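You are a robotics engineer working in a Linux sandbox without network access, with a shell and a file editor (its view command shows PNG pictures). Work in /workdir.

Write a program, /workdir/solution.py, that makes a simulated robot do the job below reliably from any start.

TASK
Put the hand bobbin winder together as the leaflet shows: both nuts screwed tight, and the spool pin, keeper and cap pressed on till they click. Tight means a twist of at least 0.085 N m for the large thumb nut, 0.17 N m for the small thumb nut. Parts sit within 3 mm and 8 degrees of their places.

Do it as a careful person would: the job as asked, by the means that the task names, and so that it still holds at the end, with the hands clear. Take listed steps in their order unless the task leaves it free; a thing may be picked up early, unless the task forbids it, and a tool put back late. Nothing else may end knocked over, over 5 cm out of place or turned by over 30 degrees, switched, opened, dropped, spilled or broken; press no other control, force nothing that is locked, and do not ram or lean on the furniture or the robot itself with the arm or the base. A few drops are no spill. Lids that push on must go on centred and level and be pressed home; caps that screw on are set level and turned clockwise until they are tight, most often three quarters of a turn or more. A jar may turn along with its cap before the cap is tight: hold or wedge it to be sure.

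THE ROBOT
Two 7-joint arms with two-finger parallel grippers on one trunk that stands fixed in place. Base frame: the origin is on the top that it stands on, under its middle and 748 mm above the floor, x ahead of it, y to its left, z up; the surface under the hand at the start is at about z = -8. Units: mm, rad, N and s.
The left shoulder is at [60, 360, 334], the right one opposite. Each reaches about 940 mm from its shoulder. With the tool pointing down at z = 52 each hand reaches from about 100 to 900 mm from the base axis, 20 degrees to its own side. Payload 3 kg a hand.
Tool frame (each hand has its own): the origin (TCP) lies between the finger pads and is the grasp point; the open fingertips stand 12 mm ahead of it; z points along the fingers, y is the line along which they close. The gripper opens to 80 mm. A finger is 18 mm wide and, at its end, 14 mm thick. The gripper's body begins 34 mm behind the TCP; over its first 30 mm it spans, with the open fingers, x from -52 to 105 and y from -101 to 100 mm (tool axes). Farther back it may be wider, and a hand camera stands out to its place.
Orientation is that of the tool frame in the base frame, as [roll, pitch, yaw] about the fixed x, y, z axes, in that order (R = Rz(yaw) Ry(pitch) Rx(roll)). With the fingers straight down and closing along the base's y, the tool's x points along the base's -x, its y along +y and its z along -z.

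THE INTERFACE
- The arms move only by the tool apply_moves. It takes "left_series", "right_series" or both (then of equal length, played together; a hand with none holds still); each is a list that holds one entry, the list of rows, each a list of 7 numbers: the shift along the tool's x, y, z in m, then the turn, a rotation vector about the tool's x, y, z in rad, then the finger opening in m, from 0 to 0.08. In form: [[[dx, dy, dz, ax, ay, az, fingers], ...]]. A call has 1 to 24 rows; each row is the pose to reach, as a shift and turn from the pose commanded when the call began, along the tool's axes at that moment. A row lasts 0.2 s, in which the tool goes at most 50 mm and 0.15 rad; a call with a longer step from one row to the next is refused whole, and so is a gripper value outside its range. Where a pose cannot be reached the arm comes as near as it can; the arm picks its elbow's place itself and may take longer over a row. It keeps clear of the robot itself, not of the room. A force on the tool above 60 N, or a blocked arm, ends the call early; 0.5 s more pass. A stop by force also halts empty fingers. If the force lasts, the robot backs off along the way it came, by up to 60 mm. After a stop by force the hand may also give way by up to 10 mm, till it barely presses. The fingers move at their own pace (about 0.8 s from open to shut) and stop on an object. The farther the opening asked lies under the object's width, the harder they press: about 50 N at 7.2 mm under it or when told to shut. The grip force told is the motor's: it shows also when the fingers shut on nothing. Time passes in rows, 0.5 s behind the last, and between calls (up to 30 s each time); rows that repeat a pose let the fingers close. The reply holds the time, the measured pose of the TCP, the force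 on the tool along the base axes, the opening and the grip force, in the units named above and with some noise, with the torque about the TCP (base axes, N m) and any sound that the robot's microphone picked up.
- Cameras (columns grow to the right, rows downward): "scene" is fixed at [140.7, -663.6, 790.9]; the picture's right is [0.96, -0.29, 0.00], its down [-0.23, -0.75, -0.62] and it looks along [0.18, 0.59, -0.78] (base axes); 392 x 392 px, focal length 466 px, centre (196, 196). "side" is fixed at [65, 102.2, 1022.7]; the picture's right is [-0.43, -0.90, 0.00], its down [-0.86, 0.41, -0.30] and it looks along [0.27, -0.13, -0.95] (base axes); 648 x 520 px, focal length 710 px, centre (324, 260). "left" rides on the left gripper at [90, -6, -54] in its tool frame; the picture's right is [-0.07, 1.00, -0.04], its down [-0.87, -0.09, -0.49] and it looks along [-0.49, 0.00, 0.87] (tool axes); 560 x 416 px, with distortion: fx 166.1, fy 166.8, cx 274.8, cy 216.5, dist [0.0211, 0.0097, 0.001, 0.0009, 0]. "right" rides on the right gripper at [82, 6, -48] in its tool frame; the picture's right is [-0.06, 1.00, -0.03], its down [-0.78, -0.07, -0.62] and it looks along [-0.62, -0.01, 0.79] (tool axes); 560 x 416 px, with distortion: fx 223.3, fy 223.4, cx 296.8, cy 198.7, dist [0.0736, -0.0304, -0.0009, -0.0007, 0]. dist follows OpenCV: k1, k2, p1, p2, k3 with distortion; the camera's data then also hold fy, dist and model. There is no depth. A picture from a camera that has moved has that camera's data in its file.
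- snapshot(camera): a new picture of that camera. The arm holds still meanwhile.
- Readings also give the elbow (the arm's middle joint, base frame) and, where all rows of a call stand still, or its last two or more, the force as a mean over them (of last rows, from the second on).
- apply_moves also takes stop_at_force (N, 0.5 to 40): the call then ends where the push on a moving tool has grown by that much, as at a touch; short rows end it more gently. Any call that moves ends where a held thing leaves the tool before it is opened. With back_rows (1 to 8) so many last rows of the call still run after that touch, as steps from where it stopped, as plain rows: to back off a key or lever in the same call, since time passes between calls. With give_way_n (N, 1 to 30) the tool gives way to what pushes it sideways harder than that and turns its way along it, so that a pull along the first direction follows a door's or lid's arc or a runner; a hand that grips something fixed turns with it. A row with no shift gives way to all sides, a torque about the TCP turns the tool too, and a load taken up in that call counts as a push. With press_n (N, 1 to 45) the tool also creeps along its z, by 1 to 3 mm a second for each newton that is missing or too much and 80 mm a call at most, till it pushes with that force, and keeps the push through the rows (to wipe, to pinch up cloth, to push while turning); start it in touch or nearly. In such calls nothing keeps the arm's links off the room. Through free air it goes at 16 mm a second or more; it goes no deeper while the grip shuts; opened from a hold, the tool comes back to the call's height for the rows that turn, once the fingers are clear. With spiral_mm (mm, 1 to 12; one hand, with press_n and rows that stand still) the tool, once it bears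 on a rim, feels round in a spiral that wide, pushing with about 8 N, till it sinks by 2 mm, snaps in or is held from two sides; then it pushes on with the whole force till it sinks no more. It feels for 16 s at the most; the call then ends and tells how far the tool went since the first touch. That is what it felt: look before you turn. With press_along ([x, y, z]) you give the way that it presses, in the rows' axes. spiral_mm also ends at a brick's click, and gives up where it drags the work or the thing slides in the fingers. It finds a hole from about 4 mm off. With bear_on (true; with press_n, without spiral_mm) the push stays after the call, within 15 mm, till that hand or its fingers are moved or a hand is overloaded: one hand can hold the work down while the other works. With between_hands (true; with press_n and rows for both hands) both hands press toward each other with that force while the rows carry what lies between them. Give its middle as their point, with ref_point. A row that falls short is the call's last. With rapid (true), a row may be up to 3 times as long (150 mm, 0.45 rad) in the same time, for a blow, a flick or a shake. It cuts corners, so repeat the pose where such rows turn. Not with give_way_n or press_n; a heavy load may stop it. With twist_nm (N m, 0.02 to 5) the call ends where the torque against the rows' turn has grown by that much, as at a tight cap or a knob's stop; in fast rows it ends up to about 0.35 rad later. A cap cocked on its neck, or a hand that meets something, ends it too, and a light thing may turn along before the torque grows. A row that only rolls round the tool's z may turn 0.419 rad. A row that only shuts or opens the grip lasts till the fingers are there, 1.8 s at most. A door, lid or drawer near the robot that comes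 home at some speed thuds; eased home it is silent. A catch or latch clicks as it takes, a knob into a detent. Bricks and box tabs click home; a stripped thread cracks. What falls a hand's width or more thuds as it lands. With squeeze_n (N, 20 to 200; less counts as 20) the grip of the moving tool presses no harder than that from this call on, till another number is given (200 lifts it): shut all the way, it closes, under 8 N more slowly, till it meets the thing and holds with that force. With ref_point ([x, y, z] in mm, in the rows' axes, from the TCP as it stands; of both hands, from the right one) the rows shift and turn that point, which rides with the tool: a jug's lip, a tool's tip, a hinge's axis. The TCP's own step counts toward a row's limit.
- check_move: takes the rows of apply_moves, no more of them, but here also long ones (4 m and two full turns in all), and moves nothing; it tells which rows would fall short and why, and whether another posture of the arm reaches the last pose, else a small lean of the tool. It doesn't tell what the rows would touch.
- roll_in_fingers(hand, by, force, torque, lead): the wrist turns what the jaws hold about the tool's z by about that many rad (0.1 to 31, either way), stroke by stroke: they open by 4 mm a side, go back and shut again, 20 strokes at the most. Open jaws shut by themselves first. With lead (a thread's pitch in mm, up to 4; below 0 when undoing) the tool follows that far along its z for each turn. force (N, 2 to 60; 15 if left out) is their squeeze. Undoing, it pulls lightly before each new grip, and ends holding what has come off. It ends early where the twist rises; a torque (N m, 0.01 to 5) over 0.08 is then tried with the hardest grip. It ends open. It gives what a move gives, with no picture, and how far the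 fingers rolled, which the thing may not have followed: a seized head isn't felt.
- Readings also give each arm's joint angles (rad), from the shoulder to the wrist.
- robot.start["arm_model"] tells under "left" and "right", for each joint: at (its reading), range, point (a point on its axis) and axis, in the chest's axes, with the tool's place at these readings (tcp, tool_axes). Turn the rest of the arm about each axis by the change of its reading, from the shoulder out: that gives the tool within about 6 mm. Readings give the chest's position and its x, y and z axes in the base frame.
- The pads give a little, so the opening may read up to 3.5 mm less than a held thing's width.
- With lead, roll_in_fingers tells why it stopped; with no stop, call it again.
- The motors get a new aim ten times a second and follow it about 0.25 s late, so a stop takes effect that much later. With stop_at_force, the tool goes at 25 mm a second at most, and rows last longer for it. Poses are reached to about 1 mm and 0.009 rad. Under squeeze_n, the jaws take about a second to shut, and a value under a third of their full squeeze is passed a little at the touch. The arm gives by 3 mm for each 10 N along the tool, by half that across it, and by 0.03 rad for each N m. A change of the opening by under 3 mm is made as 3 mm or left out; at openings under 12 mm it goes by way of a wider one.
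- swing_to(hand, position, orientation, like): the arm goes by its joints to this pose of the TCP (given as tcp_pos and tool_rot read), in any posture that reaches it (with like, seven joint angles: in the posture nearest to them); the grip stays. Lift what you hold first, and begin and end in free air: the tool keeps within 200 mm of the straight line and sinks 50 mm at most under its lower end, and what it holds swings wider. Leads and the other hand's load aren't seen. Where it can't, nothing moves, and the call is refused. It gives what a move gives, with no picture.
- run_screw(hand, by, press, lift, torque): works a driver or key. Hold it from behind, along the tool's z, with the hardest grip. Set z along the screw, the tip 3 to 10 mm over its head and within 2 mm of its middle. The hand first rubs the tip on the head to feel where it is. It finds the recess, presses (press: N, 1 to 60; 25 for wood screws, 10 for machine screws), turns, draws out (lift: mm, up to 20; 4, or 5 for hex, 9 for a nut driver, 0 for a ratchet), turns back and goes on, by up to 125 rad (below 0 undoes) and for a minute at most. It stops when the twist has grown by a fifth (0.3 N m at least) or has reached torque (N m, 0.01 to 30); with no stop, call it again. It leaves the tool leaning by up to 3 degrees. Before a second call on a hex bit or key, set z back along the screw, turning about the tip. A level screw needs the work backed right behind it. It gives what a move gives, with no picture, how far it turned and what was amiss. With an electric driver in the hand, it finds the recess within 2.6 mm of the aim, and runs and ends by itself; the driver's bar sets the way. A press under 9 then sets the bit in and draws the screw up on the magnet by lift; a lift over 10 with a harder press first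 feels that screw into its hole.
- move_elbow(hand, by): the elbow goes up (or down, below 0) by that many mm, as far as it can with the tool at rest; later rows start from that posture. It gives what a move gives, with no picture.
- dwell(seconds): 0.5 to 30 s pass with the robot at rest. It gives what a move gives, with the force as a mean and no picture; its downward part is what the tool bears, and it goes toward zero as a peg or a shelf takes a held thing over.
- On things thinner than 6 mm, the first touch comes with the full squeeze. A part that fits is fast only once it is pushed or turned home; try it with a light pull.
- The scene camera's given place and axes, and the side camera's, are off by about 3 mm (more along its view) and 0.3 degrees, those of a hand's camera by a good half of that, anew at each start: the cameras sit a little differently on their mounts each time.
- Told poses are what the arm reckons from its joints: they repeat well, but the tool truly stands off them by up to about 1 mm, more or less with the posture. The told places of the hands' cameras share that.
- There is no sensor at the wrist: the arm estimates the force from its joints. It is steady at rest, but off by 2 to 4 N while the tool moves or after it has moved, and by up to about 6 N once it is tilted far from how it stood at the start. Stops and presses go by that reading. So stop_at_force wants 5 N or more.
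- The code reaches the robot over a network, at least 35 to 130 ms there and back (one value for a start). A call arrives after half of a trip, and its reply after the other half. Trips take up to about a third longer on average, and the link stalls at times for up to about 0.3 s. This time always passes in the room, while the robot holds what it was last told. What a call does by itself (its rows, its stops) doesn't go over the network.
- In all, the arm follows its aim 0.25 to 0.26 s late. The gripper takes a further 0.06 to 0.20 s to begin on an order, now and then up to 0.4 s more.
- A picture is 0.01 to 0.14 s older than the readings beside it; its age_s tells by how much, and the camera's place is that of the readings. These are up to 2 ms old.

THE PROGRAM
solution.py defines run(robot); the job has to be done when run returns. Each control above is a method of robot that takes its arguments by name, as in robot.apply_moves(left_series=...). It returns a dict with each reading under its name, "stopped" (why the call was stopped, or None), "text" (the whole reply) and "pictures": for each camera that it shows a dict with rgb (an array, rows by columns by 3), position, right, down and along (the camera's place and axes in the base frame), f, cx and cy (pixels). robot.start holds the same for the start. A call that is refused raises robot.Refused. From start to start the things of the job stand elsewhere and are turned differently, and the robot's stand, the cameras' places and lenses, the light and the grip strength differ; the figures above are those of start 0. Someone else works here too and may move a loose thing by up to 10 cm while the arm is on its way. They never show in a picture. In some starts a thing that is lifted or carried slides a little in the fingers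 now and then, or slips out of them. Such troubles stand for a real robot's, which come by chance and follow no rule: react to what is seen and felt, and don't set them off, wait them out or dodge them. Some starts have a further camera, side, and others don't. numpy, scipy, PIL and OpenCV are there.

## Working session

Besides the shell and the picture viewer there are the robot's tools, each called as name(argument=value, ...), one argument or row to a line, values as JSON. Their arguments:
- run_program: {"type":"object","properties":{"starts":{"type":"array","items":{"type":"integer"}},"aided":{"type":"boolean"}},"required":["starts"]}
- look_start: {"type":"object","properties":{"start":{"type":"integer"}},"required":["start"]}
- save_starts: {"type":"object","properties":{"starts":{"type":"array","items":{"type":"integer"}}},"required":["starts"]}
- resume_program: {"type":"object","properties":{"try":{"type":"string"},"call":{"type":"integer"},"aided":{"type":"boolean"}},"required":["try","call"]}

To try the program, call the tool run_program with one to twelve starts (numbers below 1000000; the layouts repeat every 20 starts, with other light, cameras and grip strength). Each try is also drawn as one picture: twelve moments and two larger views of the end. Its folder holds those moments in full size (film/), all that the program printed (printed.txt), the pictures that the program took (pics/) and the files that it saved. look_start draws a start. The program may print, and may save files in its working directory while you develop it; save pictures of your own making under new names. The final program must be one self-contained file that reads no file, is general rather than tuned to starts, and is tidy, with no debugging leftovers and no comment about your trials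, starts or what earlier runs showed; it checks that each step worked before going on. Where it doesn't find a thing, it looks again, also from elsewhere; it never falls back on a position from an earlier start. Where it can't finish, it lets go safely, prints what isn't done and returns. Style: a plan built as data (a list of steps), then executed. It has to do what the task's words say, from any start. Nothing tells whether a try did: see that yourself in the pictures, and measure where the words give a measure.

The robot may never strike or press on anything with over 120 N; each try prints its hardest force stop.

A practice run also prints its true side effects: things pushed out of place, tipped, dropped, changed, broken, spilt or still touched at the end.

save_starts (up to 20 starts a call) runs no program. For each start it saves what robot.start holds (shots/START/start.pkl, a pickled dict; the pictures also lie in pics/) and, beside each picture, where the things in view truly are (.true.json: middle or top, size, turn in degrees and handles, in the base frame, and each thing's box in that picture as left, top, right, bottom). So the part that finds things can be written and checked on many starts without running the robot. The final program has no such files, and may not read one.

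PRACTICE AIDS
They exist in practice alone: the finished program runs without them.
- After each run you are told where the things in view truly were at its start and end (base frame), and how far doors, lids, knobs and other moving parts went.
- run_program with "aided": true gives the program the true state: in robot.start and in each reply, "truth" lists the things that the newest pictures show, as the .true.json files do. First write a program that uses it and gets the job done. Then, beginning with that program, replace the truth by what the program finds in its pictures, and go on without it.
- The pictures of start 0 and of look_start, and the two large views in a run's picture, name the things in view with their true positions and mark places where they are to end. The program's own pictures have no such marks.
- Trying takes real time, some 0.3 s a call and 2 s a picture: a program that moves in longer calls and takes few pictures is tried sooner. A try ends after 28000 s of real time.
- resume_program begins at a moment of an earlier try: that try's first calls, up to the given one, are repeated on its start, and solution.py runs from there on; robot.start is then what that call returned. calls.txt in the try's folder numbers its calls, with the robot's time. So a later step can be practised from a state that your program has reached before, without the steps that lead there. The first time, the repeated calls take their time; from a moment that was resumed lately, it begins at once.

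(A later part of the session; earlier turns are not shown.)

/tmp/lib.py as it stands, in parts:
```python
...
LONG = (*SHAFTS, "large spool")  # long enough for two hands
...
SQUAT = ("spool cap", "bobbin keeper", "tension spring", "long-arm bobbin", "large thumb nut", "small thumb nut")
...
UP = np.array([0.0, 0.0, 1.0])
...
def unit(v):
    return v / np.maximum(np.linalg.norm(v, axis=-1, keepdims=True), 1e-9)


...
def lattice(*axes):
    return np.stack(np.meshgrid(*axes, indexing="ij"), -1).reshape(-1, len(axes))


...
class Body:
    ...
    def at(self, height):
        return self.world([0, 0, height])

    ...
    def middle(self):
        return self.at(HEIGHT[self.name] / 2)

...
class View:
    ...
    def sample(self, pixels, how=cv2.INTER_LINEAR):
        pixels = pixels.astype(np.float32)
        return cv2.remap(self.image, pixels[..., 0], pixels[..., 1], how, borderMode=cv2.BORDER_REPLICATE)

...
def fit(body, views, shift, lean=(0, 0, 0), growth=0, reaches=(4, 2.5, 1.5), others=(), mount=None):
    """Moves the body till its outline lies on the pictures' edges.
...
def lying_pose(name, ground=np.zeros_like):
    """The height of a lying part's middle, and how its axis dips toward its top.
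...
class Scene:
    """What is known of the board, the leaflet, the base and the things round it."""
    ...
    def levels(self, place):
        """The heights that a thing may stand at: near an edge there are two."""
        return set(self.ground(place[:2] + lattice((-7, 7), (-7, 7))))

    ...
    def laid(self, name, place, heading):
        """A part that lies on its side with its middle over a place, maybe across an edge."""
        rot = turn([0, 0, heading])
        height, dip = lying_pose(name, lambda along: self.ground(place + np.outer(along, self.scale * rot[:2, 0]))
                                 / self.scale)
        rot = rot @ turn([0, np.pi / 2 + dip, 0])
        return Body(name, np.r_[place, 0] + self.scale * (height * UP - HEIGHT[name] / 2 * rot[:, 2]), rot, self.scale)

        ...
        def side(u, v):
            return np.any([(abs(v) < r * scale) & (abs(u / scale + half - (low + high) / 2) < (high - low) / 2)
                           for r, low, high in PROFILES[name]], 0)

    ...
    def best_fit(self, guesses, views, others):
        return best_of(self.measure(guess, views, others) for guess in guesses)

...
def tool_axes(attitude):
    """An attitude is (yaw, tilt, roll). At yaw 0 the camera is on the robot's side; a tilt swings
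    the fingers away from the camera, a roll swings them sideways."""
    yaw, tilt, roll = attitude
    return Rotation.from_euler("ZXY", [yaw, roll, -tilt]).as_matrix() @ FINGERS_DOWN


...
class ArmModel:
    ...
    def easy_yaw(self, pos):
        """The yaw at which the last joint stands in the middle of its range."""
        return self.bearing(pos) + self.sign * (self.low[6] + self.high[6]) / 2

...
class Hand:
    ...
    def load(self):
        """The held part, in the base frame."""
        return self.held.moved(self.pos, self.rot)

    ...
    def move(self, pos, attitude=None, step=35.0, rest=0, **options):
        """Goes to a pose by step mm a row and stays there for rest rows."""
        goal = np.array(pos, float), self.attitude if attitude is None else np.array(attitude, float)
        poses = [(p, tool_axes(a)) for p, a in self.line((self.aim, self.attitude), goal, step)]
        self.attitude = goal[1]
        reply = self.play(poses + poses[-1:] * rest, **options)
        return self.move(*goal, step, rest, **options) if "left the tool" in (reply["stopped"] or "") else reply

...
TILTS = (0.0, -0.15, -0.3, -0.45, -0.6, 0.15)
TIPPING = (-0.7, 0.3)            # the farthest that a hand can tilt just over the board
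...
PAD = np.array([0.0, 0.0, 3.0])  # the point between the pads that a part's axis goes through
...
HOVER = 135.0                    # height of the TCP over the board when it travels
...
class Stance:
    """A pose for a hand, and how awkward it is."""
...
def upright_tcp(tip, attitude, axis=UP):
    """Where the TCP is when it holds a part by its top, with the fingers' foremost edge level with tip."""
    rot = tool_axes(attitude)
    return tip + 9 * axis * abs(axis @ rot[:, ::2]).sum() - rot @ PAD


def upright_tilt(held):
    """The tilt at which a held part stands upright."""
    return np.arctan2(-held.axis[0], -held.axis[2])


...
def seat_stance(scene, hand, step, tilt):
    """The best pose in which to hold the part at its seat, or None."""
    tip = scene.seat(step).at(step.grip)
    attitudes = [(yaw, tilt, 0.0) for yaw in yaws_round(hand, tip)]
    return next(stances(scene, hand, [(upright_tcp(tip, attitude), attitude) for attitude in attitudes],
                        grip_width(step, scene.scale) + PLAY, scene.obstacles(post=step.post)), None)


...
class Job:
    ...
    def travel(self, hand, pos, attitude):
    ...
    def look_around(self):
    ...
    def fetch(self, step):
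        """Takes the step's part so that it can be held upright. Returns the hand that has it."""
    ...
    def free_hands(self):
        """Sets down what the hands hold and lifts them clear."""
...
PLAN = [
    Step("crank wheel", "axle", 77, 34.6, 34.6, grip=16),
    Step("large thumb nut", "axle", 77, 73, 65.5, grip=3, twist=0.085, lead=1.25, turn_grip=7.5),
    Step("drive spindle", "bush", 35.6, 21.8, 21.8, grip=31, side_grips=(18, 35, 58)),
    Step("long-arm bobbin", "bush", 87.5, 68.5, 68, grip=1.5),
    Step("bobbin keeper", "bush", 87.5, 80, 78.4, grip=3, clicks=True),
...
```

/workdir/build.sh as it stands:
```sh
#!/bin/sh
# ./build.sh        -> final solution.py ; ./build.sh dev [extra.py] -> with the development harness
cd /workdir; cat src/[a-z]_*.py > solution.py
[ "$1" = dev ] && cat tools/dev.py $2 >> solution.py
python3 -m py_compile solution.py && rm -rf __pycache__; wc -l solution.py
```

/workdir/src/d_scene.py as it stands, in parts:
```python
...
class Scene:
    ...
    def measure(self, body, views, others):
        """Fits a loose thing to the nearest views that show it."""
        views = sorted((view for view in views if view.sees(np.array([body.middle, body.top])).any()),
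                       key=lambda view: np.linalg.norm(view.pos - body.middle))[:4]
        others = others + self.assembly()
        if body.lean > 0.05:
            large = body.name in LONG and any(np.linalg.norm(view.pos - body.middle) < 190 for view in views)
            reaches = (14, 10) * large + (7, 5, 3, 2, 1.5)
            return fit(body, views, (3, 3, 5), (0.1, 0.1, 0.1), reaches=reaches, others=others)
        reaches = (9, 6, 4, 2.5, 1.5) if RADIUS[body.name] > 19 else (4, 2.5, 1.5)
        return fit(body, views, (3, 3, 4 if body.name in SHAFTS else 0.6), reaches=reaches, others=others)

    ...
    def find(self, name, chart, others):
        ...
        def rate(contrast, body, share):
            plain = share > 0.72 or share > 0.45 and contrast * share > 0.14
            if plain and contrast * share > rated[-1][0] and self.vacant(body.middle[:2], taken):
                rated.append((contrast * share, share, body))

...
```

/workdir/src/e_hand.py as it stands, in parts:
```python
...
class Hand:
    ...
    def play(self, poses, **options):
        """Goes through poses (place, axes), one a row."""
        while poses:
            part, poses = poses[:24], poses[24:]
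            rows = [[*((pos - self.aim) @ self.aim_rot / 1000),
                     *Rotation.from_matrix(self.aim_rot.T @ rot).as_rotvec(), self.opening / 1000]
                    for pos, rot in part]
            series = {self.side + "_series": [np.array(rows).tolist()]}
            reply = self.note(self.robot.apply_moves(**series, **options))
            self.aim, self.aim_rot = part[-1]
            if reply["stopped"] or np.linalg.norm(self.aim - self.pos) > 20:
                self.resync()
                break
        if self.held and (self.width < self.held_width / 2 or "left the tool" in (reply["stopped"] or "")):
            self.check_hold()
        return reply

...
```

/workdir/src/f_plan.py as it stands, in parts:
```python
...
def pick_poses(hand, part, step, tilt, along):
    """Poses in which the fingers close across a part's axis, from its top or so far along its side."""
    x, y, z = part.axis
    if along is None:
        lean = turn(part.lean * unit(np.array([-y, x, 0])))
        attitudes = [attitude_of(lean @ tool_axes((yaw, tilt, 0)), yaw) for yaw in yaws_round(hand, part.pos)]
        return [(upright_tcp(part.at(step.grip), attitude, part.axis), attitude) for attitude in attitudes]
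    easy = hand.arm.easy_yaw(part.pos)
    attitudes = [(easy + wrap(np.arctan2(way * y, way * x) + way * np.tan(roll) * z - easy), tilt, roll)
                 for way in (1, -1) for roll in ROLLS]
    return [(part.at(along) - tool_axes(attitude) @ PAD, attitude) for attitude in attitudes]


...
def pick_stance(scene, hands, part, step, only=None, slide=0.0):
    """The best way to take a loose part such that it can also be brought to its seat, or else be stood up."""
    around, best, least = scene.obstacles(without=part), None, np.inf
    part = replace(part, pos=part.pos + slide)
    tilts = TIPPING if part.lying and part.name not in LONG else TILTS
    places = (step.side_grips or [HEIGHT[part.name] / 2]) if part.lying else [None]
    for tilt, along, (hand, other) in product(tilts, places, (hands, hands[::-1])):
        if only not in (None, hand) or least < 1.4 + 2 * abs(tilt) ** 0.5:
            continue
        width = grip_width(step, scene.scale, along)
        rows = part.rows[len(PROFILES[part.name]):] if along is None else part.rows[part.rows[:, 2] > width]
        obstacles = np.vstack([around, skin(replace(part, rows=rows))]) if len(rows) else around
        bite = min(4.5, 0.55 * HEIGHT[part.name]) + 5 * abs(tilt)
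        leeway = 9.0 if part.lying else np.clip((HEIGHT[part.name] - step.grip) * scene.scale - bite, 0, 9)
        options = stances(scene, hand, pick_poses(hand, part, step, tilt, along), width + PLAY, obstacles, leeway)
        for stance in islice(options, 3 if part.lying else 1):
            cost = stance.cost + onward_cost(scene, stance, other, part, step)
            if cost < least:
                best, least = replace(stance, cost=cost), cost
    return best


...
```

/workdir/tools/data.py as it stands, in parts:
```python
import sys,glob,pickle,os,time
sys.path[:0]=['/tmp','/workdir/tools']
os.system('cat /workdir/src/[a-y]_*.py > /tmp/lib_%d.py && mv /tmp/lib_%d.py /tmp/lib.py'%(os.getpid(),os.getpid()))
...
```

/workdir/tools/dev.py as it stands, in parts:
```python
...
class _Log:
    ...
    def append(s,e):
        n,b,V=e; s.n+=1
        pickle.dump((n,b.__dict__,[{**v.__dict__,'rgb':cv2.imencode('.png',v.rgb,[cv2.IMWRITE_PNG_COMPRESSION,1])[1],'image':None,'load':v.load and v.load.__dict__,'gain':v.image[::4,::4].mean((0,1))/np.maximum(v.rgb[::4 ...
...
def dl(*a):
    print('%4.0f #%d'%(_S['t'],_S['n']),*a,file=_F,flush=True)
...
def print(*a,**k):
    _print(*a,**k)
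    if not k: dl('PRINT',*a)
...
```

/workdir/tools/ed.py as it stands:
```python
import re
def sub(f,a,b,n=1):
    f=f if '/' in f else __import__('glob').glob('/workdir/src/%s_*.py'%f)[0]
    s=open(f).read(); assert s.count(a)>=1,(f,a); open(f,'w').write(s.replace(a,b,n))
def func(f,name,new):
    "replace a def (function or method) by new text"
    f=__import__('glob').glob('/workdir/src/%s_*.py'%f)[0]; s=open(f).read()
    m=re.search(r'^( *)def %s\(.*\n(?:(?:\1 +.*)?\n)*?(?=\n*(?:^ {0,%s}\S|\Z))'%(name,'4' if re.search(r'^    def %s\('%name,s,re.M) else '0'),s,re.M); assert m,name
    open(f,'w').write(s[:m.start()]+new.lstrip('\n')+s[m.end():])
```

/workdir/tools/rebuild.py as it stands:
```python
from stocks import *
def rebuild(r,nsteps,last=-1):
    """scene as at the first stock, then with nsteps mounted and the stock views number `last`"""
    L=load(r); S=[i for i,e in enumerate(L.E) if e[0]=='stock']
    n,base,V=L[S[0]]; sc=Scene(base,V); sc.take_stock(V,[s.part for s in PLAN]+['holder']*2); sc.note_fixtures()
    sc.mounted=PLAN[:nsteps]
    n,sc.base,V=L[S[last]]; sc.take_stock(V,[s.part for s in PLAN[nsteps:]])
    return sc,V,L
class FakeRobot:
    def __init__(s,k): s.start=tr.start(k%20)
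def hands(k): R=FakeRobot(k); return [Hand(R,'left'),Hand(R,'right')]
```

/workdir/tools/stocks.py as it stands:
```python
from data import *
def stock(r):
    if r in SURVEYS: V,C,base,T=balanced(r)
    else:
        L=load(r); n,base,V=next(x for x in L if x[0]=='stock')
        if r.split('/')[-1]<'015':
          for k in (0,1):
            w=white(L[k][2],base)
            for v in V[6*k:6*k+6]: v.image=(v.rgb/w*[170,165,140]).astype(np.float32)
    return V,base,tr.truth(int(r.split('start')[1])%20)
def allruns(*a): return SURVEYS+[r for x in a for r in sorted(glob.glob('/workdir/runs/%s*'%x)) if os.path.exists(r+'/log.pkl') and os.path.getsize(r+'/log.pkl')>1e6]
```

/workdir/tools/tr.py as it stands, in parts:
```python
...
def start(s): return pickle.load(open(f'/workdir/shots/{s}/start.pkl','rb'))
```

```bash
cd /workdir && cat tools/x_drop2.py && python3 - <<'E'
import sys; sys.path.insert(0,'/workdir/tools')
from ed import *
sub('d','''        if body.lean > 0.05:
            large =''','''        if body.lying and body.name in SQUAT:
            return fit(body, views, (3, 3, 0.3), (0.01, 0.01, 0.15), others=others)
        if body.lean > 0.05:
            large =''')
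sub('d','''            plain = share > 0.72 or share > 0.45 and contrast * share > 0.14
''','''            plain = share > 0.72 or share > (0.3 if name in SQUAT else 0.45) and contrast * share > 0.14
''')
sub('f','''    return [(part.at(along) - tool_axes(attitude) @ PAD, attitude) for attitude in attitudes]
''','''    if part.name in SQUAT:
        tip = part.middle + (3 - part.scale * lying_pose(part.name)[0]) * UP
        return [(upright_tcp(tip, attitude), attitude) for attitude in attitudes]
    return [(part.at(along) - tool_axes(attitude) @ PAD, attitude) for attitude in attitudes]
''')
sub('f','''    tilts = TIPPING if part.lying and part.name not in LONG else TILTS
''','''    tilts = (*TIPPING, 0.0) if part.lying and part.name in SQUAT else TILTS
''')
E
```

```text
# stress test: lets parts fall on the way
import random
_ALL=list(PLAN)
_lower=Job.lower; _dropped=set()
def lower(job,hand,step):
    k=PLAN.index(step)
    if k in _S['which'] and k not in _dropped:
        _dropped.add(k); R=_S['rng']
        st=seat_stance(job.scene,hand,step,upright_tilt(hand.held)); t=R.random()*0.85
        p=hand.aim+t*(st.pos-hand.aim); p[2]=job.scene.level+(HOVER+20 if t>0.15 else R.uniform(70,135))+(step.grip if step.part in LONG else 0)*0.6
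        a=hand.attitude+t*(st.attitude-hand.attitude)
        if _S['tip']: a[1]=-1.0; a[0]=hand.arm.easy_yaw(p); p[2]=max(p[2],job.scene.level+130)
        job.travel(hand,p,a); hand.held=None; hand.grip(hand.width+PLAY+10); job.hands[0].robot.dwell(seconds=2)
        r=hand.robot.snapshot(camera=hand.side)
        dl('DROP',step.part,p,[(np.array(t['centre']).round(),t['tilt']) for t in r['truth'] if t['name']==step.part])
        raise Trouble('dropped on purpose')
    return _lower(job,hand,step)
Job.lower=lower
_run0=_run
def _run(robot):
    R=_S['rng']=random.Random(int(robot.start['pictures']['scene']['rgb'].sum())); _S['tip']=R.random()<TIP
    _S['which']=[0,1,2,3]; dl('PLANNED',_S['tip'],sorted(_S['which']))
    _run0(robot)
TIP=0.0
PLAN[:]=[PLAN[i] for i in (9,10,0,2)]
Job.wanted=lambda j:[s.part for s in _ALL if s not in j.scene.mounted]
```

```bash
cd /workdir && cat > tools/x_squat.py <<'E'

# stress test (aided): drops the small parts while they are carried, and fetches them again
import random
def _truth(hand,name):
    for cam in (hand.side,'scene'):
        T=[t for t in hand.robot.snapshot(camera=cam)['truth'] if t['name']==name]
        if T: return np.array(T[0]['centre']).round(),T[0]['tilt']
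def _run(robot):
    R=random.Random(int(robot.start['pictures']['scene']['rgb'].sum()))
    job=Job(robot,PLAN); job.look_around(); sc=job.scene
    for i in R.sample(WHICH,len(WHICH)):
        st=PLAN[i]
        for rnd in range(ROUNDS+1):
            if job.hands[0].time>2700 or job.hands[1].time>2700: return
            dl('STEP',st.part); sc.shunned,job.sweeps=[],[0,50,-60]; h=None
            for k in range(6):
                try: h=job.fetch(st); break
                except job.mishaps as e:
                    dl('PRINT',e); sc.shunned+=[Stance(2.0,x,x.pos,x.attitude,0) for x in job.hands]; job.free_hands()
                    if not job.sweeps and ('not found' in str(e) or 'no hand' in str(e)): break
            if not h: dl('RES LOST',st.part,_truth(job.hands[0],st.part)); break
            try:
                h.move([*h.aim[:2],sc.level+HOVER+10])
                if rnd: dl('RES got',k,_truth(h,st.part)[1])
                if rnd==ROUNDS: job.free_hands(); break
                s=seat_stance(sc,h,st,upright_tilt(h.held)); tip=R.choice(TIPS)
                if tip: job.travel(h,[max(h.aim[0],330),*h.aim[1:]],(h.arm.easy_yaw(h.aim),tip,0))
                d=unit((sc.base.pos-h.aim)*(1,1,0)); h.held=None; h.opening=h.width+25
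                h.move(h.aim+d*R.choice((35,100))); robot.dwell(seconds=2)
                dl('RES DROP',st.part,tip,_truth(h,st.part))
            except job.mishaps as e: dl('RES mishap',st.part,e)
            job.free_hands()
WHICH,ROUNDS,TIPS=[7,4,11,8,1,3],2,(0,0,-0.6,-1.0)
E
./build.sh dev tools/x_squat.py
```

```text
1898 solution.py
```

run_program(
  starts=[245,250,251,253,254,257],
  aided=true,
)

```text
start 245: the program ran to its end; ended at 1541 s after 975 calls; force stops 0; side effects: none; picture: runs/059_start245/film.png
truly, at the start (base frame, mm): crank wheel middle [514.0, -248.0, 23.0], turned 72.0 degrees; drive spindle middle [514.0, 28.0, 37.0], turned 4.0 degrees; long-arm bobbin middle [451.0, 322.0, 10.0], turned -14.0 degrees; tension disc middle [377.0, 187.0, 19.0], turned -67.0 degrees; tension disc middle [369.0, 256.0, 19.0], turned 96.0 degrees; tension spring middle [359.0, 324.0, 13.0], turned 150.0 degrees; large spool middle [529.0, -132.0, 35.0], turned -174.0 degrees; large thumb nut middle [349.0, -423.0, 12.0], turned -43.0 degrees; bobbin keeper middle [549.0, -411.0, 12.0], turned 124.0 degrees; small thumb nut middle [384.0, -269.0, 12.0], turned -22.0 degrees; spool pin middle [513.0, 231.0, 18.0], turned -102.0 degrees; spool cap middle [446.0, -429.0, 13.0], turned -95.0 degrees; bobbin winder leaflet middle [679.0, -35.0, 128.0], turned -84.0 degrees; winder base middle [372.0, -70.0, 43.0], turned -84.0 degrees; project board middle [406.0, -67.0, 9.0], turned -84.0 degrees
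truly, at the end (base frame, mm): crank wheel middle [514.0, -248.0, 23.0], turned 72.0 degrees; drive spindle middle [514.0, 28.0, 37.0], turned 4.0 degrees; long-arm bobbin middle [295.0, 130.0, 10.0], turned -34.0 degrees; tension disc middle [377.0, 187.0, 19.0], turned -67.0 degrees; tension disc middle [369.0, 256.0, 19.0], turned 96.0 degrees; tension spring middle [259.0, 285.0, 13.0], turned 165.0 degrees; large spool middle [529.0, -132.0, 35.0], turned -174.0 degrees; large thumb nut middle [341.0, -451.0, 12.0], turned 28.0 degrees; bobbin keeper middle [540.0, -426.0, 13.0], turned 127.0 degrees; small thumb nut middle [406.0, -301.0, 12.0], turned 0.0 degrees; spool pin middle [513.0, 231.0, 18.0], turned -102.0 degrees; spool cap middle [471.0, -353.0, 13.0], turned -86.0 degrees
truly, parts that move: door lever turns from 0 (shut) to 40 (open) degrees: -0 at the start, -0 to -0 on the way, -0 at the end
confirmed 0 real 1191 cpu 122 mem 259

start 250: the program ran to its end; ended at 1518 s after 992 calls; force stops 0; side effects: none; picture: runs/059_start250/film.png
truly, at the start (base frame, mm): crank wheel middle [428.0, -258.0, 18.0], turned -70.0 degrees; drive spindle middle [502.0, 132.0, 32.0], turned 60.0 degrees; long-arm bobbin middle [307.0, 242.0, 5.0], turned -109.0 degrees; tension disc middle [368.0, 196.0, 14.0], turned -75.0 degrees; tension disc middle [363.0, 262.0, 14.0], turned -92.0 degrees; tension spring middle [512.0, 225.0, 8.0], turned -18.0 degrees; large spool middle [467.0, 14.0, 30.0], turned 50.0 degrees; large thumb nut middle [535.0, -255.0, 7.0], turned -171.0 degrees; bobbin keeper middle [327.0, -261.0, 7.0], turned -94.0 degrees; small thumb nut middle [482.0, -383.0, 7.0], turned 10.0 degrees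; spool pin middle [414.0, 368.0, 9.0], turned 97.0 degrees; spool cap middle [547.0, -390.0, 8.0], turned -91.0 degrees; bobbin winder leaflet middle [662.0, -28.0, 123.0], turned -85.0 degrees
truly, at the end (base frame, mm): crank wheel middle [428.0, -258.0, 18.0], turned -70.0 degrees; drive spindle middle [502.0, 132.0, 32.0], turned 60.0 degrees; long-arm bobbin middle [263.0, 200.0, 5.0], turned 129.0 degrees; tension disc middle [368.0, 196.0, 14.0], turned -75.0 degrees; tension disc middle [363.0, 262.0, 14.0], turned -92.0 degrees; large spool middle [467.0, 14.0, 30.0], turned 50.0 degrees; large thumb nut middle [393.0, -392.0, 7.0], turned -175.0 degrees; bobbin keeper middle [307.0, -320.0, 7.0], turned -87.0 degrees; small thumb nut middle [453.0, -406.0, 7.0], turned 25.0 degrees; spool pin middle [412.0, 368.0, 9.0], turned 125.0 degrees; spool cap middle [516.0, -404.0, 8.0], turned -97.0 degrees; door lever middle [733.0, 862.0, 271.0], turned to -0.0 degrees (shut 0.0, open 40.0)
truly, parts that move: door lever turns from 0 (shut) to 40 (open) degrees: -0 at the start, -0 to -0 on the way, -0 at the end
confirmed 0 real 1142 cpu 101 mem 258

start 251: the program ran to its end; ended at 2238 s after 1188 calls; force stops 0; side effects: none; picture: runs/059_start251/film.png
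truly, at the start (base frame, mm): crank wheel middle [437.0, -207.0, 17.0], turned 68.0 degrees; drive spindle middle [385.0, 155.0, 31.0], turned -146.0 degrees; long-arm bobbin middle [414.0, 263.0, 5.0], turned 30.0 degrees; tension disc middle [371.0, 246.0, 14.0], turned 111.0 degrees; tension disc middle [370.0, 312.0, 14.0], turned 108.0 degrees; tension spring middle [379.0, 377.0, 8.0], turned -133.0 degrees; large spool middle [488.0, 99.0, 29.0], turned 63.0 degrees; large thumb nut middle [469.0, -389.0, 7.0], turned 128.0 degrees; bobbin keeper middle [511.0, -379.0, 7.0], turned 20.0 degrees; small thumb nut middle [293.0, -149.0, 7.0], turned 106.0 degrees; spool pin middle [481.0, 356.0, 12.0], turned -21.0 degrees; spool cap middle [308.0, -342.0, 8.0], turned -139.0 degrees; bobbin winder leaflet middle [650.0, 6.0, 123.0], turned -89.0 degrees; project board middle [375.0, 1.0, 4.0], turned -89.0 degrees; winder base middle [342.0, 0.0, 37.0], turned -89.0 degrees
truly, at the end (base frame, mm): crank wheel middle [437.0, -207.0, 17.0], turned 68.0 degrees; drive spindle middle [385.0, 155.0, 31.0], turned -146.0 degrees; long-arm bobbin middle [298.0, -216.0, 5.0], turned -163.0 degrees; tension disc middle [371.0, 246.0, 14.0], turned 111.0 degrees; tension disc middle [381.0, 321.0, 11.0], turned 110.0 degrees; tension spring middle [429.0, 288.0, 8.0], turned -131.0 degrees; large spool middle [488.0, 99.0, 29.0], turned 63.0 degrees; large thumb nut middle [384.0, -330.0, 7.0], turned 35.0 degrees; bobbin keeper middle [381.0, -275.0, 7.0], turned 26.0 degrees; small thumb nut middle [460.0, -334.0, 7.0], turned -148.0 degrees; spool pin middle [481.0, 356.0, 12.0], turned -60.0 degrees; spool cap middle [281.0, -356.0, 8.0], turned -143.0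 degrees
confirmed 0 real 1781 cpu 245 mem 261

start 253: the program ran to its end; ended at 1699 s after 1022 calls; force stops 0; side effects: none; picture: runs/059_start253/film.png
truly, at the start (base frame, mm): crank wheel middle [487.0, -124.0, 22.0], turned 0.0 degrees; drive spindle middle [443.0, 152.0, 36.0], turned -2.0 degrees; long-arm bobbin middle [480.0, 369.0, 10.0], turned -72.0 degrees; tension disc middle [380.0, 318.0, 19.0], turned -84.0 degrees; tension disc middle [377.0, 385.0, 19.0], turned -84.0 degrees; tension spring middle [456.0, 453.0, 12.0], turned 100.0 degrees; large spool middle [500.0, 184.0, 34.0], turned -43.0 degrees; large thumb nut middle [316.0, -298.0, 11.0], turned 24.0 degrees; bobbin keeper middle [414.0, -283.0, 12.0], turned -9.0 degrees; small thumb nut middle [494.0, -314.0, 11.0], turned 162.0 degrees; spool pin middle [425.0, 433.0, 17.0], turned -22.0 degrees; spool cap middle [500.0, -272.0, 13.0], turned -68.0 degrees; bobbin winder leaflet middle [666.0, 76.0, 128.0], turned -88.0 degrees; winder base middle [358.0, 68.0, 42.0], turned -87.0 degrees; project board middle [391.0, 69.0, 9.0], turned -87.0 degrees
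truly, at the end (base frame, mm): crank wheel middle [487.0, -124.0, 22.0], turned 0.0 degrees; drive spindle middle [443.0, 152.0, 36.0], turned -2.0 degrees; long-arm bobbin middle [460.0, 271.0, 10.0], turned -51.0 degrees; tension disc middle [380.0, 318.0, 19.0], turned -84.0 degrees; tension disc middle [377.0, 385.0, 19.0], turned -84.0 degrees; tension spring middle [324.0, -294.0, 12.0], turned 129.0 degrees; large spool middle [500.0, 184.0, 34.0], turned -43.0 degrees; large thumb nut middle [342.0, -235.0, 11.0], turned 25.0 degrees; bobbin keeper middle [296.0, -137.0, 12.0], turned 8.0 degrees; small thumb nut middle [424.0, -291.0, 11.0], turned 150.0 degrees; spool pin middle [424.0, 430.0, 17.0], turned -71.0 degrees; spool cap middle [460.0, -228.0, 13.0], turned -53.0 degrees; laundry tub middle [631.0, -826.0, 28.0], turned -83.0 degrees
confirmed 0 real 1322 cpu 128 mem 259

start 254: the program ran to its end; ended at 1914 s after 1175 calls; force stops 0; side effects: none; picture: runs/059_start254/film.png
truly, at the start (base frame, mm): crank wheel middle [423.0, -263.0, 24.0], turned 18.0 degrees; drive spindle middle [466.0, -30.0, 38.0], turned -174.0 degrees; long-arm bobbin middle [370.0, -472.0, 11.0], turned 11.0 degrees; tension disc middle [341.0, 179.0, 20.0], turned -73.0 degrees; tension disc middle [335.0, 246.0, 20.0], turned -87.0 degrees; tension spring middle [241.0, 226.0, 14.0], turned 27.0 degrees; large spool middle [487.0, 35.0, 36.0], turned -49.0 degrees; large thumb nut middle [310.0, -293.0, 13.0], turned -28.0 degrees; bobbin keeper middle [490.0, -415.0, 13.0], turned 5.0 degrees; small thumb nut middle [250.0, 285.0, 13.0], turned 173.0 degrees; spool pin middle [519.0, 310.0, 9.0], turned 13.0 degrees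; spool cap middle [340.0, -393.0, 14.0], turned 49.0 degrees; bobbin winder leaflet middle [636.0, -57.0, 129.0], turned -85.0 degrees; project board middle [363.0, -71.0, 10.0], turned -85.0 degrees; winder base middle [329.0, -74.0, 43.0], turned -85.0 degrees
truly, at the end (base frame, mm): crank wheel middle [440.0, -257.0, 24.0], turned 20.0 degrees; drive spindle middle [476.0, -24.0, 38.0], turned -173.0 degrees; long-arm bobbin middle [451.0, -427.0, 11.0], turned 58.0 degrees; tension disc middle [293.0, 188.0, 8.0], turned -37.0 degrees; tension disc middle [338.0, 249.0, 20.0], turned -86.0 degrees; tension spring middle [407.0, 289.0, 14.0], turned -7.0 degrees; large spool middle [496.0, 42.0, 36.0], turned -47.0 degrees; large thumb nut middle [282.0, -345.0, 13.0], turned -84.0 degrees; bobbin keeper middle [403.0, -353.0, 13.0], turned 99.0 degrees; small thumb nut middle [237.0, 153.0, 13.0], turned -81.0 degrees; spool pin middle [519.0, 310.0, 9.0], turned 13.0 degrees; spool cap middle [339.0, -300.0, 14.0], turned 120.0 degrees
truly, parts that move: door lever turns from 0 (shut) to 40 (open) degrees: -0 at the start, -0 to -0 on the way, -0 at the end
confirmed 0 real 1531 cpu 194 mem 269

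start 257: the program ran to its end; ended at 1567 s after 924 calls; force stops 0; side effects: none; picture: runs/059_start257/film.png
truly, at the start (base frame, mm): crank wheel middle [391.0, -175.0, 18.0], turned 102.0 degrees; drive spindle middle [497.0, 75.0, 32.0], turned 160.0 degrees; long-arm bobbin middle [475.0, 340.0, 5.0], turned -87.0 degrees; tension disc middle [373.0, 293.0, 14.0], turned -80.0 degrees; tension disc middle [379.0, 360.0, 14.0], turned -84.0 degrees; tension spring middle [464.0, 438.0, 8.0], turned -65.0 degrees; large spool middle [452.0, 119.0, 30.0], turned -67.0 degrees; large thumb nut middle [400.0, -338.0, 7.0], turned 144.0 degrees; bobbin keeper middle [238.0, -236.0, 7.0], turned -75.0 degrees; small thumb nut middle [237.0, -293.0, 7.0], turned -49.0 degrees; spool pin middle [344.0, 450.0, 8.0], turned 128.0 degrees; spool cap middle [310.0, -205.0, 8.0], turned 91.0 degrees; bobbin winder leaflet middle [622.0, 3.0, 123.0], turned -95.0 degrees; project board middle [352.0, 46.0, 4.0], turned -95.0 degrees; winder base middle [319.0, 49.0, 37.0], turned -95.0 degrees
truly, at the end (base frame, mm): crank wheel middle [391.0, -175.0, 18.0], turned 102.0 degrees; drive spindle middle [497.0, 75.0, 32.0], turned 160.0 degrees; long-arm bobbin middle [473.0, 234.0, 5.0], turned -86.0 degrees; tension disc middle [373.0, 293.0, 14.0], turned -80.0 degrees; tension disc middle [379.0, 360.0, 14.0], turned -84.0 degrees; tension spring middle [485.0, 374.0, 8.0], turned -70.0 degrees; large spool middle [452.0, 119.0, 30.0], turned -67.0 degrees; large thumb nut middle [425.0, -304.0, 7.0], turned 157.0 degrees; small thumb nut middle [325.0, -315.0, 7.0], turned -53.0 degrees; spool pin middle [344.0, 450.0, 8.0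], turned 128.0 degrees; spool cap middle [-104.0, -294.0, -1.0], turned 137.0 degrees; laundry tub middle [474.0, -873.0, 25.0], turned -91.0 degrees
confirmed 0 real 1245 cpu 99 mem 258
```

```bash
cd /workdir && cat > tools/res.sh <<'E'
#!/bin/sh
for d in /workdir/runs/$1*; do echo "== ${d##*_start}"; grep -h "RES\|PRINT" $d/dev.txt | sed 's/.*\(RES\|PRINT\) //; s/array//; s/[.,()]//g; s/  */ /g; s/\[ /[/; s/it lay on its side.*/LAY/; s/thumb //; s/long-arm //; s/bobbin keeper/keeper/; s/tension //; s/spool cap/cap/' | grep -v confirmed | cut -c1-48 | tr '\n' ';' | sed 's/;DROP /\n/g; s/DROP //' | grep -v "\] 0;got 0 [0-9]\{1,2\};\?$"; done
E
chmod +x tools/res.sh; tools/res.sh 059; grep -h "RES DROP" runs/059*/dev.txt | grep -c " 0 ("
```

```text
== 245
small nut 0 [382 -221 12] 180;got 0 180
bobbin -10 [437 326 10] 0;got 0 0;mishap bobbin it slipped out of the fingers;got 0 0
keeper -10 [532 -381 13] 90;got 0 90
keeper -06 [519 -380 13] 90;got 0 89
== 250
large nut -06 [502 -285 7] 180;got 0 180
large nut 0 [500 -285 7] 180;got 0 180
== 251
large nut 0 [438 -414 -1] 20;got 0 20
spring -10 [379 350 7] 90;it stood too cramped and has been slid out first;it stood too cramped and has been slid out first;it stood too cramped and has been slid out first;it stood too cramped and has been slid out first;it stood too cramped and has been slid out first;got 5 180
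spring 0 [457 338 8] 180;got 0 180
small nut -06 [334 -124 12] 90;it stood too cramped and has been slid out first;got 1 180;mishap cap the left arm fell short of its goal;got 0 0
keeper -06 [500 -337 7] 180;got 0 179
keeper 0 [496 -327 7] 180;got 0 179;
== 253
large nut -06 [340 -246 11] 0;got 0 0;mishap large nut the left arm fell short of its ;got 0 0
spring 0 [451 433 12] 0;it stood too cramped and has been slid out first;got 1 0
== 254
keeper -10 [464 -368 14] 90;the fingers did not close on it;it stood too cramped and has been slid out first;got 2 180
keeper 0 [501 -346 13] 180;got 0 180
small nut -06 [215 91 13] 180;got 0 180
small nut 0 [223 80 13] 180;got 0 180
spring -06 [336 144 13] 90;it stood too cramped and has been slid out first;LAY;got 2 0;
== 257
bobbin 0 [464 325 5] 0;got 0 0;mishap keeper the left arm fell short of its goa;got 0 0
spring 0 [449 400 8] 0;got 0 0;mishap small nut the left arm fell short of its ;got 0 0
cap -10 [-104 -294 -1] 0;it was not found;LOST cap [-104 -294 -1] 0
36
```

```bash
cd /workdir && sed -n '/RES DROP tension spring -0.6/,/RES got/p' runs/059_start254/dev.txt | grep -v "swing_to\|stock" | sed 's/  */ /g; s/apply_moves //' | cut -c1-170; ./py <<'E'
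from rebuild import *
from multiprocessing import Pool
def one(r):
    L=load(r); n,base,V=next(L[i] for i,e in enumerate(L.E) if e[0]=='stock'); sc=Scene(base,V); out=[]
    for l in open('/workdir/runs/'+r+'/dev.txt'):
        m=re.search(r'follow (\d+) (bobbin keeper|tension spring|\w+ thumb nut) .*TRUE-est.* tilt (\d+)',l)
        if not m or 'nut' in m[2] and int(m[3])<30: continue
        n,b,W=L[int(m[1])]; p=b.middle[:2]
        u=sc.best_fit([replace(b,pos=[*p+o,lv],rot=np.eye(3)) for lv in sc.levels(p) for o in [(0,0),*lattice((-2.5,2.5),(-2.5,2.5))]],W,[])[1]
        y=sc.best_fit([sc.laid(b.name,p,h) for h in np.linspace(0,6.283,15,endpoint=False)],W,[])[1]
        out.append((m[2][-6:],round(int(m[3])/90)*90,int(u*100),int(y*100)))
    return out
with Pool(2) as P: R=sum(P.map(one,[os.path.basename(x) for x in sorted(glob.glob('/workdir/runs/059*'))]),[])
import itertools
for k,g in itertools.groupby(sorted(R),key=lambda x:x[:2]): print(k,' '.join('%d/%d'%x[2:] for x in g))
E
```

```text
1684 #1052 RES DROP tension spring -0.6 (array([336., 144., 13.]), 90)
1698 #1059 STEP tension spring
1773 #1108 follow 43 tension spring [333.06 146.31 12.27] [0.62 0.39 0.03] ax [ 0.86 0.5 -0.01] q 0.49 TRUE-est [ 2.3 -2.7 0.7] tilt 90
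1773 #1108 stance left [336.07 148.09 31.04] [-1.64 0. 0. ] cost 4.2
1787 #1111 left [336.8, 147.6, 32.4] F [-3.2, -1.4, -0.8] M -0.01 w 0.0 stopped by force
1800 #1115 PRINT it stood too cramped and has been slid out first
1826 #1129 follow 44 tension spring [301.34 133.31 12.29] [ 3.4 -3.08 -0.05] ax [ 0.87 0.48 -0. ] q 0.49 TRUE-est [ 1.3 -1.2 0.8] tilt 90
1826 #1129 follow 45 tension disc [299.16 186.2 8.48] [-6.25 2.41 -0.18] ax [0. 0. 1.] q 0.70 TRUE-est [ 0.1 -0.6 -0.3] tilt 180
1826 #1129 stance left [305.84 131.54 24.56] [-2.64 0.3 0.12] cost 3.1
1838 #1134 left {'squeeze_n': 20} [305.7, 131.7, 24.9] F [-3.0, 0.1, 0.8] M 0.12 w 13.3 
1838 #1134 held [-4.95 -0. 14.78] tilt -1.272
1840 #1135 PRINT it lay on its side and has to be stood up first
1854 #1141 left [397.6, 158.1, 24.3] F [-0.4, -1.1, 1.1] M -0.15 w 13.7 stopped by force
1879 #1156 follow 46 tension spring [396.1 163.56 12.8 ] [ 1.51 -4.05 -0.16] ax [0. 0. 1.] q 0.65 TRUE-est [0.4 0.5 1.4] tilt 0
1879 #1156 stance left [397.6 159.51 19.99] [-1.32 -0. 0. ] cost 1.3
1891 #1162 left {'squeeze_n': 20} [397.6, 159.4, 20.5] F [-2.1, -0.6, 1.0] M 0.13 w 14.1 
1891 #1162 held [ 0.15 0. 15.41] tilt 0.003
1894 #1165 RES got 2 0
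('keeper', 0) 93/55 94/51 95/49 95/58 95/65 97/58 97/61 97/62 97/64 98/59 98/60 98/65
('keeper', 90) 47/88 54/87 67/91 70/95
('keeper', 180) 95/50 95/52 96/50 97/47 99/49
('mb nut', 90) 44/53
('mb nut', 180) 62/39 67/42 69/38 70/38 71/42 73/50 76/47
('spring', 0) 66/54 74/63 74/66 74/67 75/65 78/65 79/63 80/58 81/62 81/67 82/65 84/65 85/56 86/62 86/66 88/63 91/75
('spring', 90) 38/48 40/56 43/48 43/57 45/57 48/60 52/75 53/72 54/60 55/63 57/64
('spring', 180) 28/37 31/38 70/57 85/81 88/69
```

```bash
cd /workdir && grep -n "stock" runs/059_start254/dev.txt | sed "s/\(.*#[0-9]*\).*\(nk wheel[^)]*\).*/\1 \2/" | awk '{printf "%s|", $0}' | sed 's/  */ /g; s/nk wheel.,//g'; echo; grep -n "off aim\|stopped\|heard" runs/059_start254/dev.txt | grep -v "stopped by force\|thud *$" | sed 's/  */ /g' | cut -c1-200 | head
```

```text
5: 93 #64  423, -262, 19|23: 203 #123  423, -262, 19|41: 285 #182  423, -262, 19|69: 413 #269  423, -262, 19|83: 496 #324  423, -262, 19|111: 656 #413  423, -262, 19|139: 820 #503  440, -257, 20|159: 918 #568  440, -257, 20|184:1079 #660  440, -257, 20|204:1178 #724  440, -257, 20|224:1272 #787  440, -257, 20|253:1411 #877  440, -257, 20|269:1490 #934  440, -257, 20|300:1648 #1031  440, -257, 20|320:1750 #1098  440, -257, 20|
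73: 438 #281 off aim right [ 0.11 -2.18 5.31] [ 462.9 -372.7 33.1] [0.37 0.3 0.24] [-0.55 0.38 0.54 2.59 1.35 0.14 -1.73]
```

```bash
cd /workdir && sed -n '69,80p;111,131p' runs/059_start254/dev.txt | grep -v stock | sed 's/  */ /g; s/apply_moves //' | cut -c1-170
```

```text
 424 #275 follow 10 bobbin keeper [ 464.2 -367.49 12.2 ] [ 0.32 -0.17 1.1 ] ax [-0.93 -0.36 -0.01] q 0.90 TRUE-est [-0.5 -0.3 0.7] tilt 90
 424 #275 stance right [ 462.79 -370.52 27.79] [0.37 0.3 0.24] cost 5.1
 436 #280 right {'squeeze_n': 200.0} [463.1, -372.2, 32.4] F [-1.7, -1.7, 10.6] M -0.09 w 0.0 
 438 #281 off aim right [ 0.11 -2.18 5.31] [ 462.9 -372.7 33.1] [0.37 0.3 0.24] [-0.55 0.38 0.54 2.59 1.35 0.14 -1.73]
 440 #282 PRINT the fingers did not close on it
 444 #285 swing_to right [454.6, -383.0, 140.0] F [-2.2, 1.1, -2.2] M -0.11 w 23.9 
 450 #287 swing_to right [359.8, -620.3, 290.0] F [-0.8, -0.3, -0.4] M 0.24 w 23.9 
 453 #289 swing_to left [360.5, 619.7, 290.0] F [-2.9, -1.5, -1.4] M 0.01 w 80.2 
 459 #291 swing_to left [470.1, 130.0, 195.1] F [-2.7, -0.6, -1.1] M 0.02 w 80.2 
 472 #305 swing_to left [360.1, 620.3, 290.0] F [-2.6, -2.3, 0.5] M 0.07 w 80.2 
 477 #307 swing_to right [360.3, -620.7, 290.4] F [0.3, -0.2, 1.7] M 0.23 w 79.8 
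 668 #419 follow 17 bobbin keeper [ 500.37 -345.6 12.74] [ 0.29 -0.17 0.4 ] ax [0. 0. 1.] q 0.95 TRUE-est [ 0.3 -0.2 -0.1] tilt 180
 668 #419 follow 18 crank wheel [ 423.2 -262.11 19.29] [17.08 5.31 0.6 ] ax [0. 0. 1.] q 0.72 TRUE-est [ 0.7 -0.2 4.1] tilt 0
 668 #419 stance right [ 500.67 -345.77 21.12] [ 0.82 -0. 0. ] cost 1.3
 687 #426 right {'squeeze_n': 200.0} [500.7, -345.7, 21.3] F [0.0, -1.5, -0.7] M -0.07 w 13.7 
 687 #426 held [ 0.07 -0. 15.08] tilt -0.000
 689 #429 RES got 0 180
 699 #434 right [403.0, -352.7, 21.5] F [-0.5, -1.0, -1.5] M -0.1 w 13.7 stopped by force
 708 #438 swing_to right [360.3, -619.7, 289.8] F [-0.2, -1.8, 0.5] M -0.01 w 25.5 
 708 #438 STEP large thumb nut
 710 #439 swing_to left [360.4, 620.3, 289.2] F [-2.2, -0.5, -0.2] M 0.22 w 80.2 
 720 #442 swing_to left [326.9, -290.2, 140.6] F [-1.3, -1.6, -1.4] M -0.16 w 80.2 
 724 #448 follow 19 large thumb nut [ 327.01 -290.44 12.55] [0.67 0.48 0.05] ax [0. 0. 1.] q 0.52 TRUE-est [ 0.3 -1. 0.4] tilt 0
 724 #448 stance left [ 327.68 -289.96 20.72] [-1.97 -0. 0. ] cost 2.0
 747 #453 left {'squeeze_n': 200.0} [327.4, -289.9, 20.3] F [-2.5, -0.2, 0.1] M 0.01 w 27.4 
 747 #453 held [ 0.06 0. 14.48] tilt -0.000
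 754 #457 left [329.1, -190.8, 150.0] F [0.1, -0.5, -1.8] M -0.06 w 52.1 heard: thud
 757 #458 dwell right [360.0, -620.0, 289.9] F [-0.1, -2.5, -0.2] M -0.11 w 25.5 
 757 #459 RES DROP large thumb nut -0.6 (array([ 348., -237., 13.]), 0)
 767 #464 swing_to left [360.1, 620.4, 289.4] F [-2.8, -0.9, -1.9] M -0.01 w 52.1 
 770 #466 swing_to left [359.9, 620.5, 289.9] F [-1.2, -0.3, -1.2] M 0.13 w 52.1 
```

```bash
cd /workdir && sed -n '83,111p' runs/059_start254/dev.txt | grep -v "swing_to" | sed 's/  */ /g; s/apply_moves //' | sed "s/stock.*\(('ion disc[^)]*)\).*\(('ion disc[^)]*)\).*/stock \1 \2/" | cut -c1-170; grep "stock" runs/059_start254/dev.txt | sed "s/stock.*('ion disc'\([^)]*\)).*('ion disc'\([^)]*\)).*/\1 \2/; s/[ ,][ ,]*/ /g" | tr '\n' '|'
```

```text
 496 #324 stock ('ion disc', 340, 179, 20) ('ion disc', 334, 246, 20)
 506 #330 follow 12 bobbin keeper [ 466.69 -363.73 12.2 ] [ 0.51 -0.74 1.11] ax [-0.92 -0.39 -0.01] q 0.88 TRUE-est [-0.2 -0.5 0.7] tilt 90
 506 #330 stance right [ 465.25 -365.29 32.53] [1.17 0. 0. ] cost 6.8
 522 #333 right [465.0, -365.1, 33.2] F [0.4, -0.4, 0.2] M -0.04 w 0.0 stopped by force
 546 #339 PRINT it stood too cramped and has been slid out first
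 565 #350 follow 13 bobbin keeper [ 516.7 -314.98 13.31] [-14.13 -31.68 -0.03] ax [0. 0. 1.] q 0.97 TRUE-est [-0.6 -0.3 -0.3] tilt 180
 573 #357 follow 14 bobbin keeper [ 502.57 -346.66 13.28] [-0.07 -0.17 -0.46] ax [0. 0. 1.] q 0.98 TRUE-est [-0.5 -0.2 0.2] tilt 180
 573 #357 follow 15 long-arm bobbin [ 430. -432.02 10.67] [21.92 4.77 0.19] ax [0. 0. 1.] q 0.82 TRUE-est [0.1 0.3 0.1] tilt 0
 573 #357 stance right [ 502.51 -346.83 20.81] [-0.39 -0. 0. ] cost 1.4
 588 #362 right {'squeeze_n': 200.0} [502.5, -347.0, 20.4] F [1.0, -1.0, 0.0] M -0.17 w 13.7 
 588 #362 held [ 0.09 0. 14.5 ] tilt 0.002
 591 #365 RES got 2 180
 592 #366 right [447.3, -262.5, 150.0] F [-1.1, 0.1, -0.8] M 0.03 w 38.8 heard: thud
 595 #367 dwell right [447.6, -262.9, 150.0] F [-1.1, 0.2, -0.6] M 0.01 w 38.8 
 595 #368 RES DROP bobbin keeper 0 (array([ 501., -346., 13.]), 180)
 605 #374 STEP bobbin keeper
 656 #413 stock ('ion disc', 340, 179, 20) ('ion disc', 334, 246, 20)
 93 #64 340 179 20 334 246 20| 203 #123 340 179 20 334 246 20| 285 #182 340 179 20 334 246 20| 413 #269 340 179 20 334 246 20| 496 #324 340 179 20 334 246 20| 656 #413 340 179 20 334 246 20| 820 #503 340 179 20 334 246 20| 918 #568 340 179 20 334 246 20|1079 #660 340 179 20 334 246 20|1178 #724 338 249 19 299 186 8|1272 #787 338 249 19 299 186 8|1411 #877 338 249 19 299 186 8|1490 #934 338 249 19 299 186 8|1648 #1031 338 249 19 299 186 8|1750 #1098 338 249 19 299 186 8|
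```

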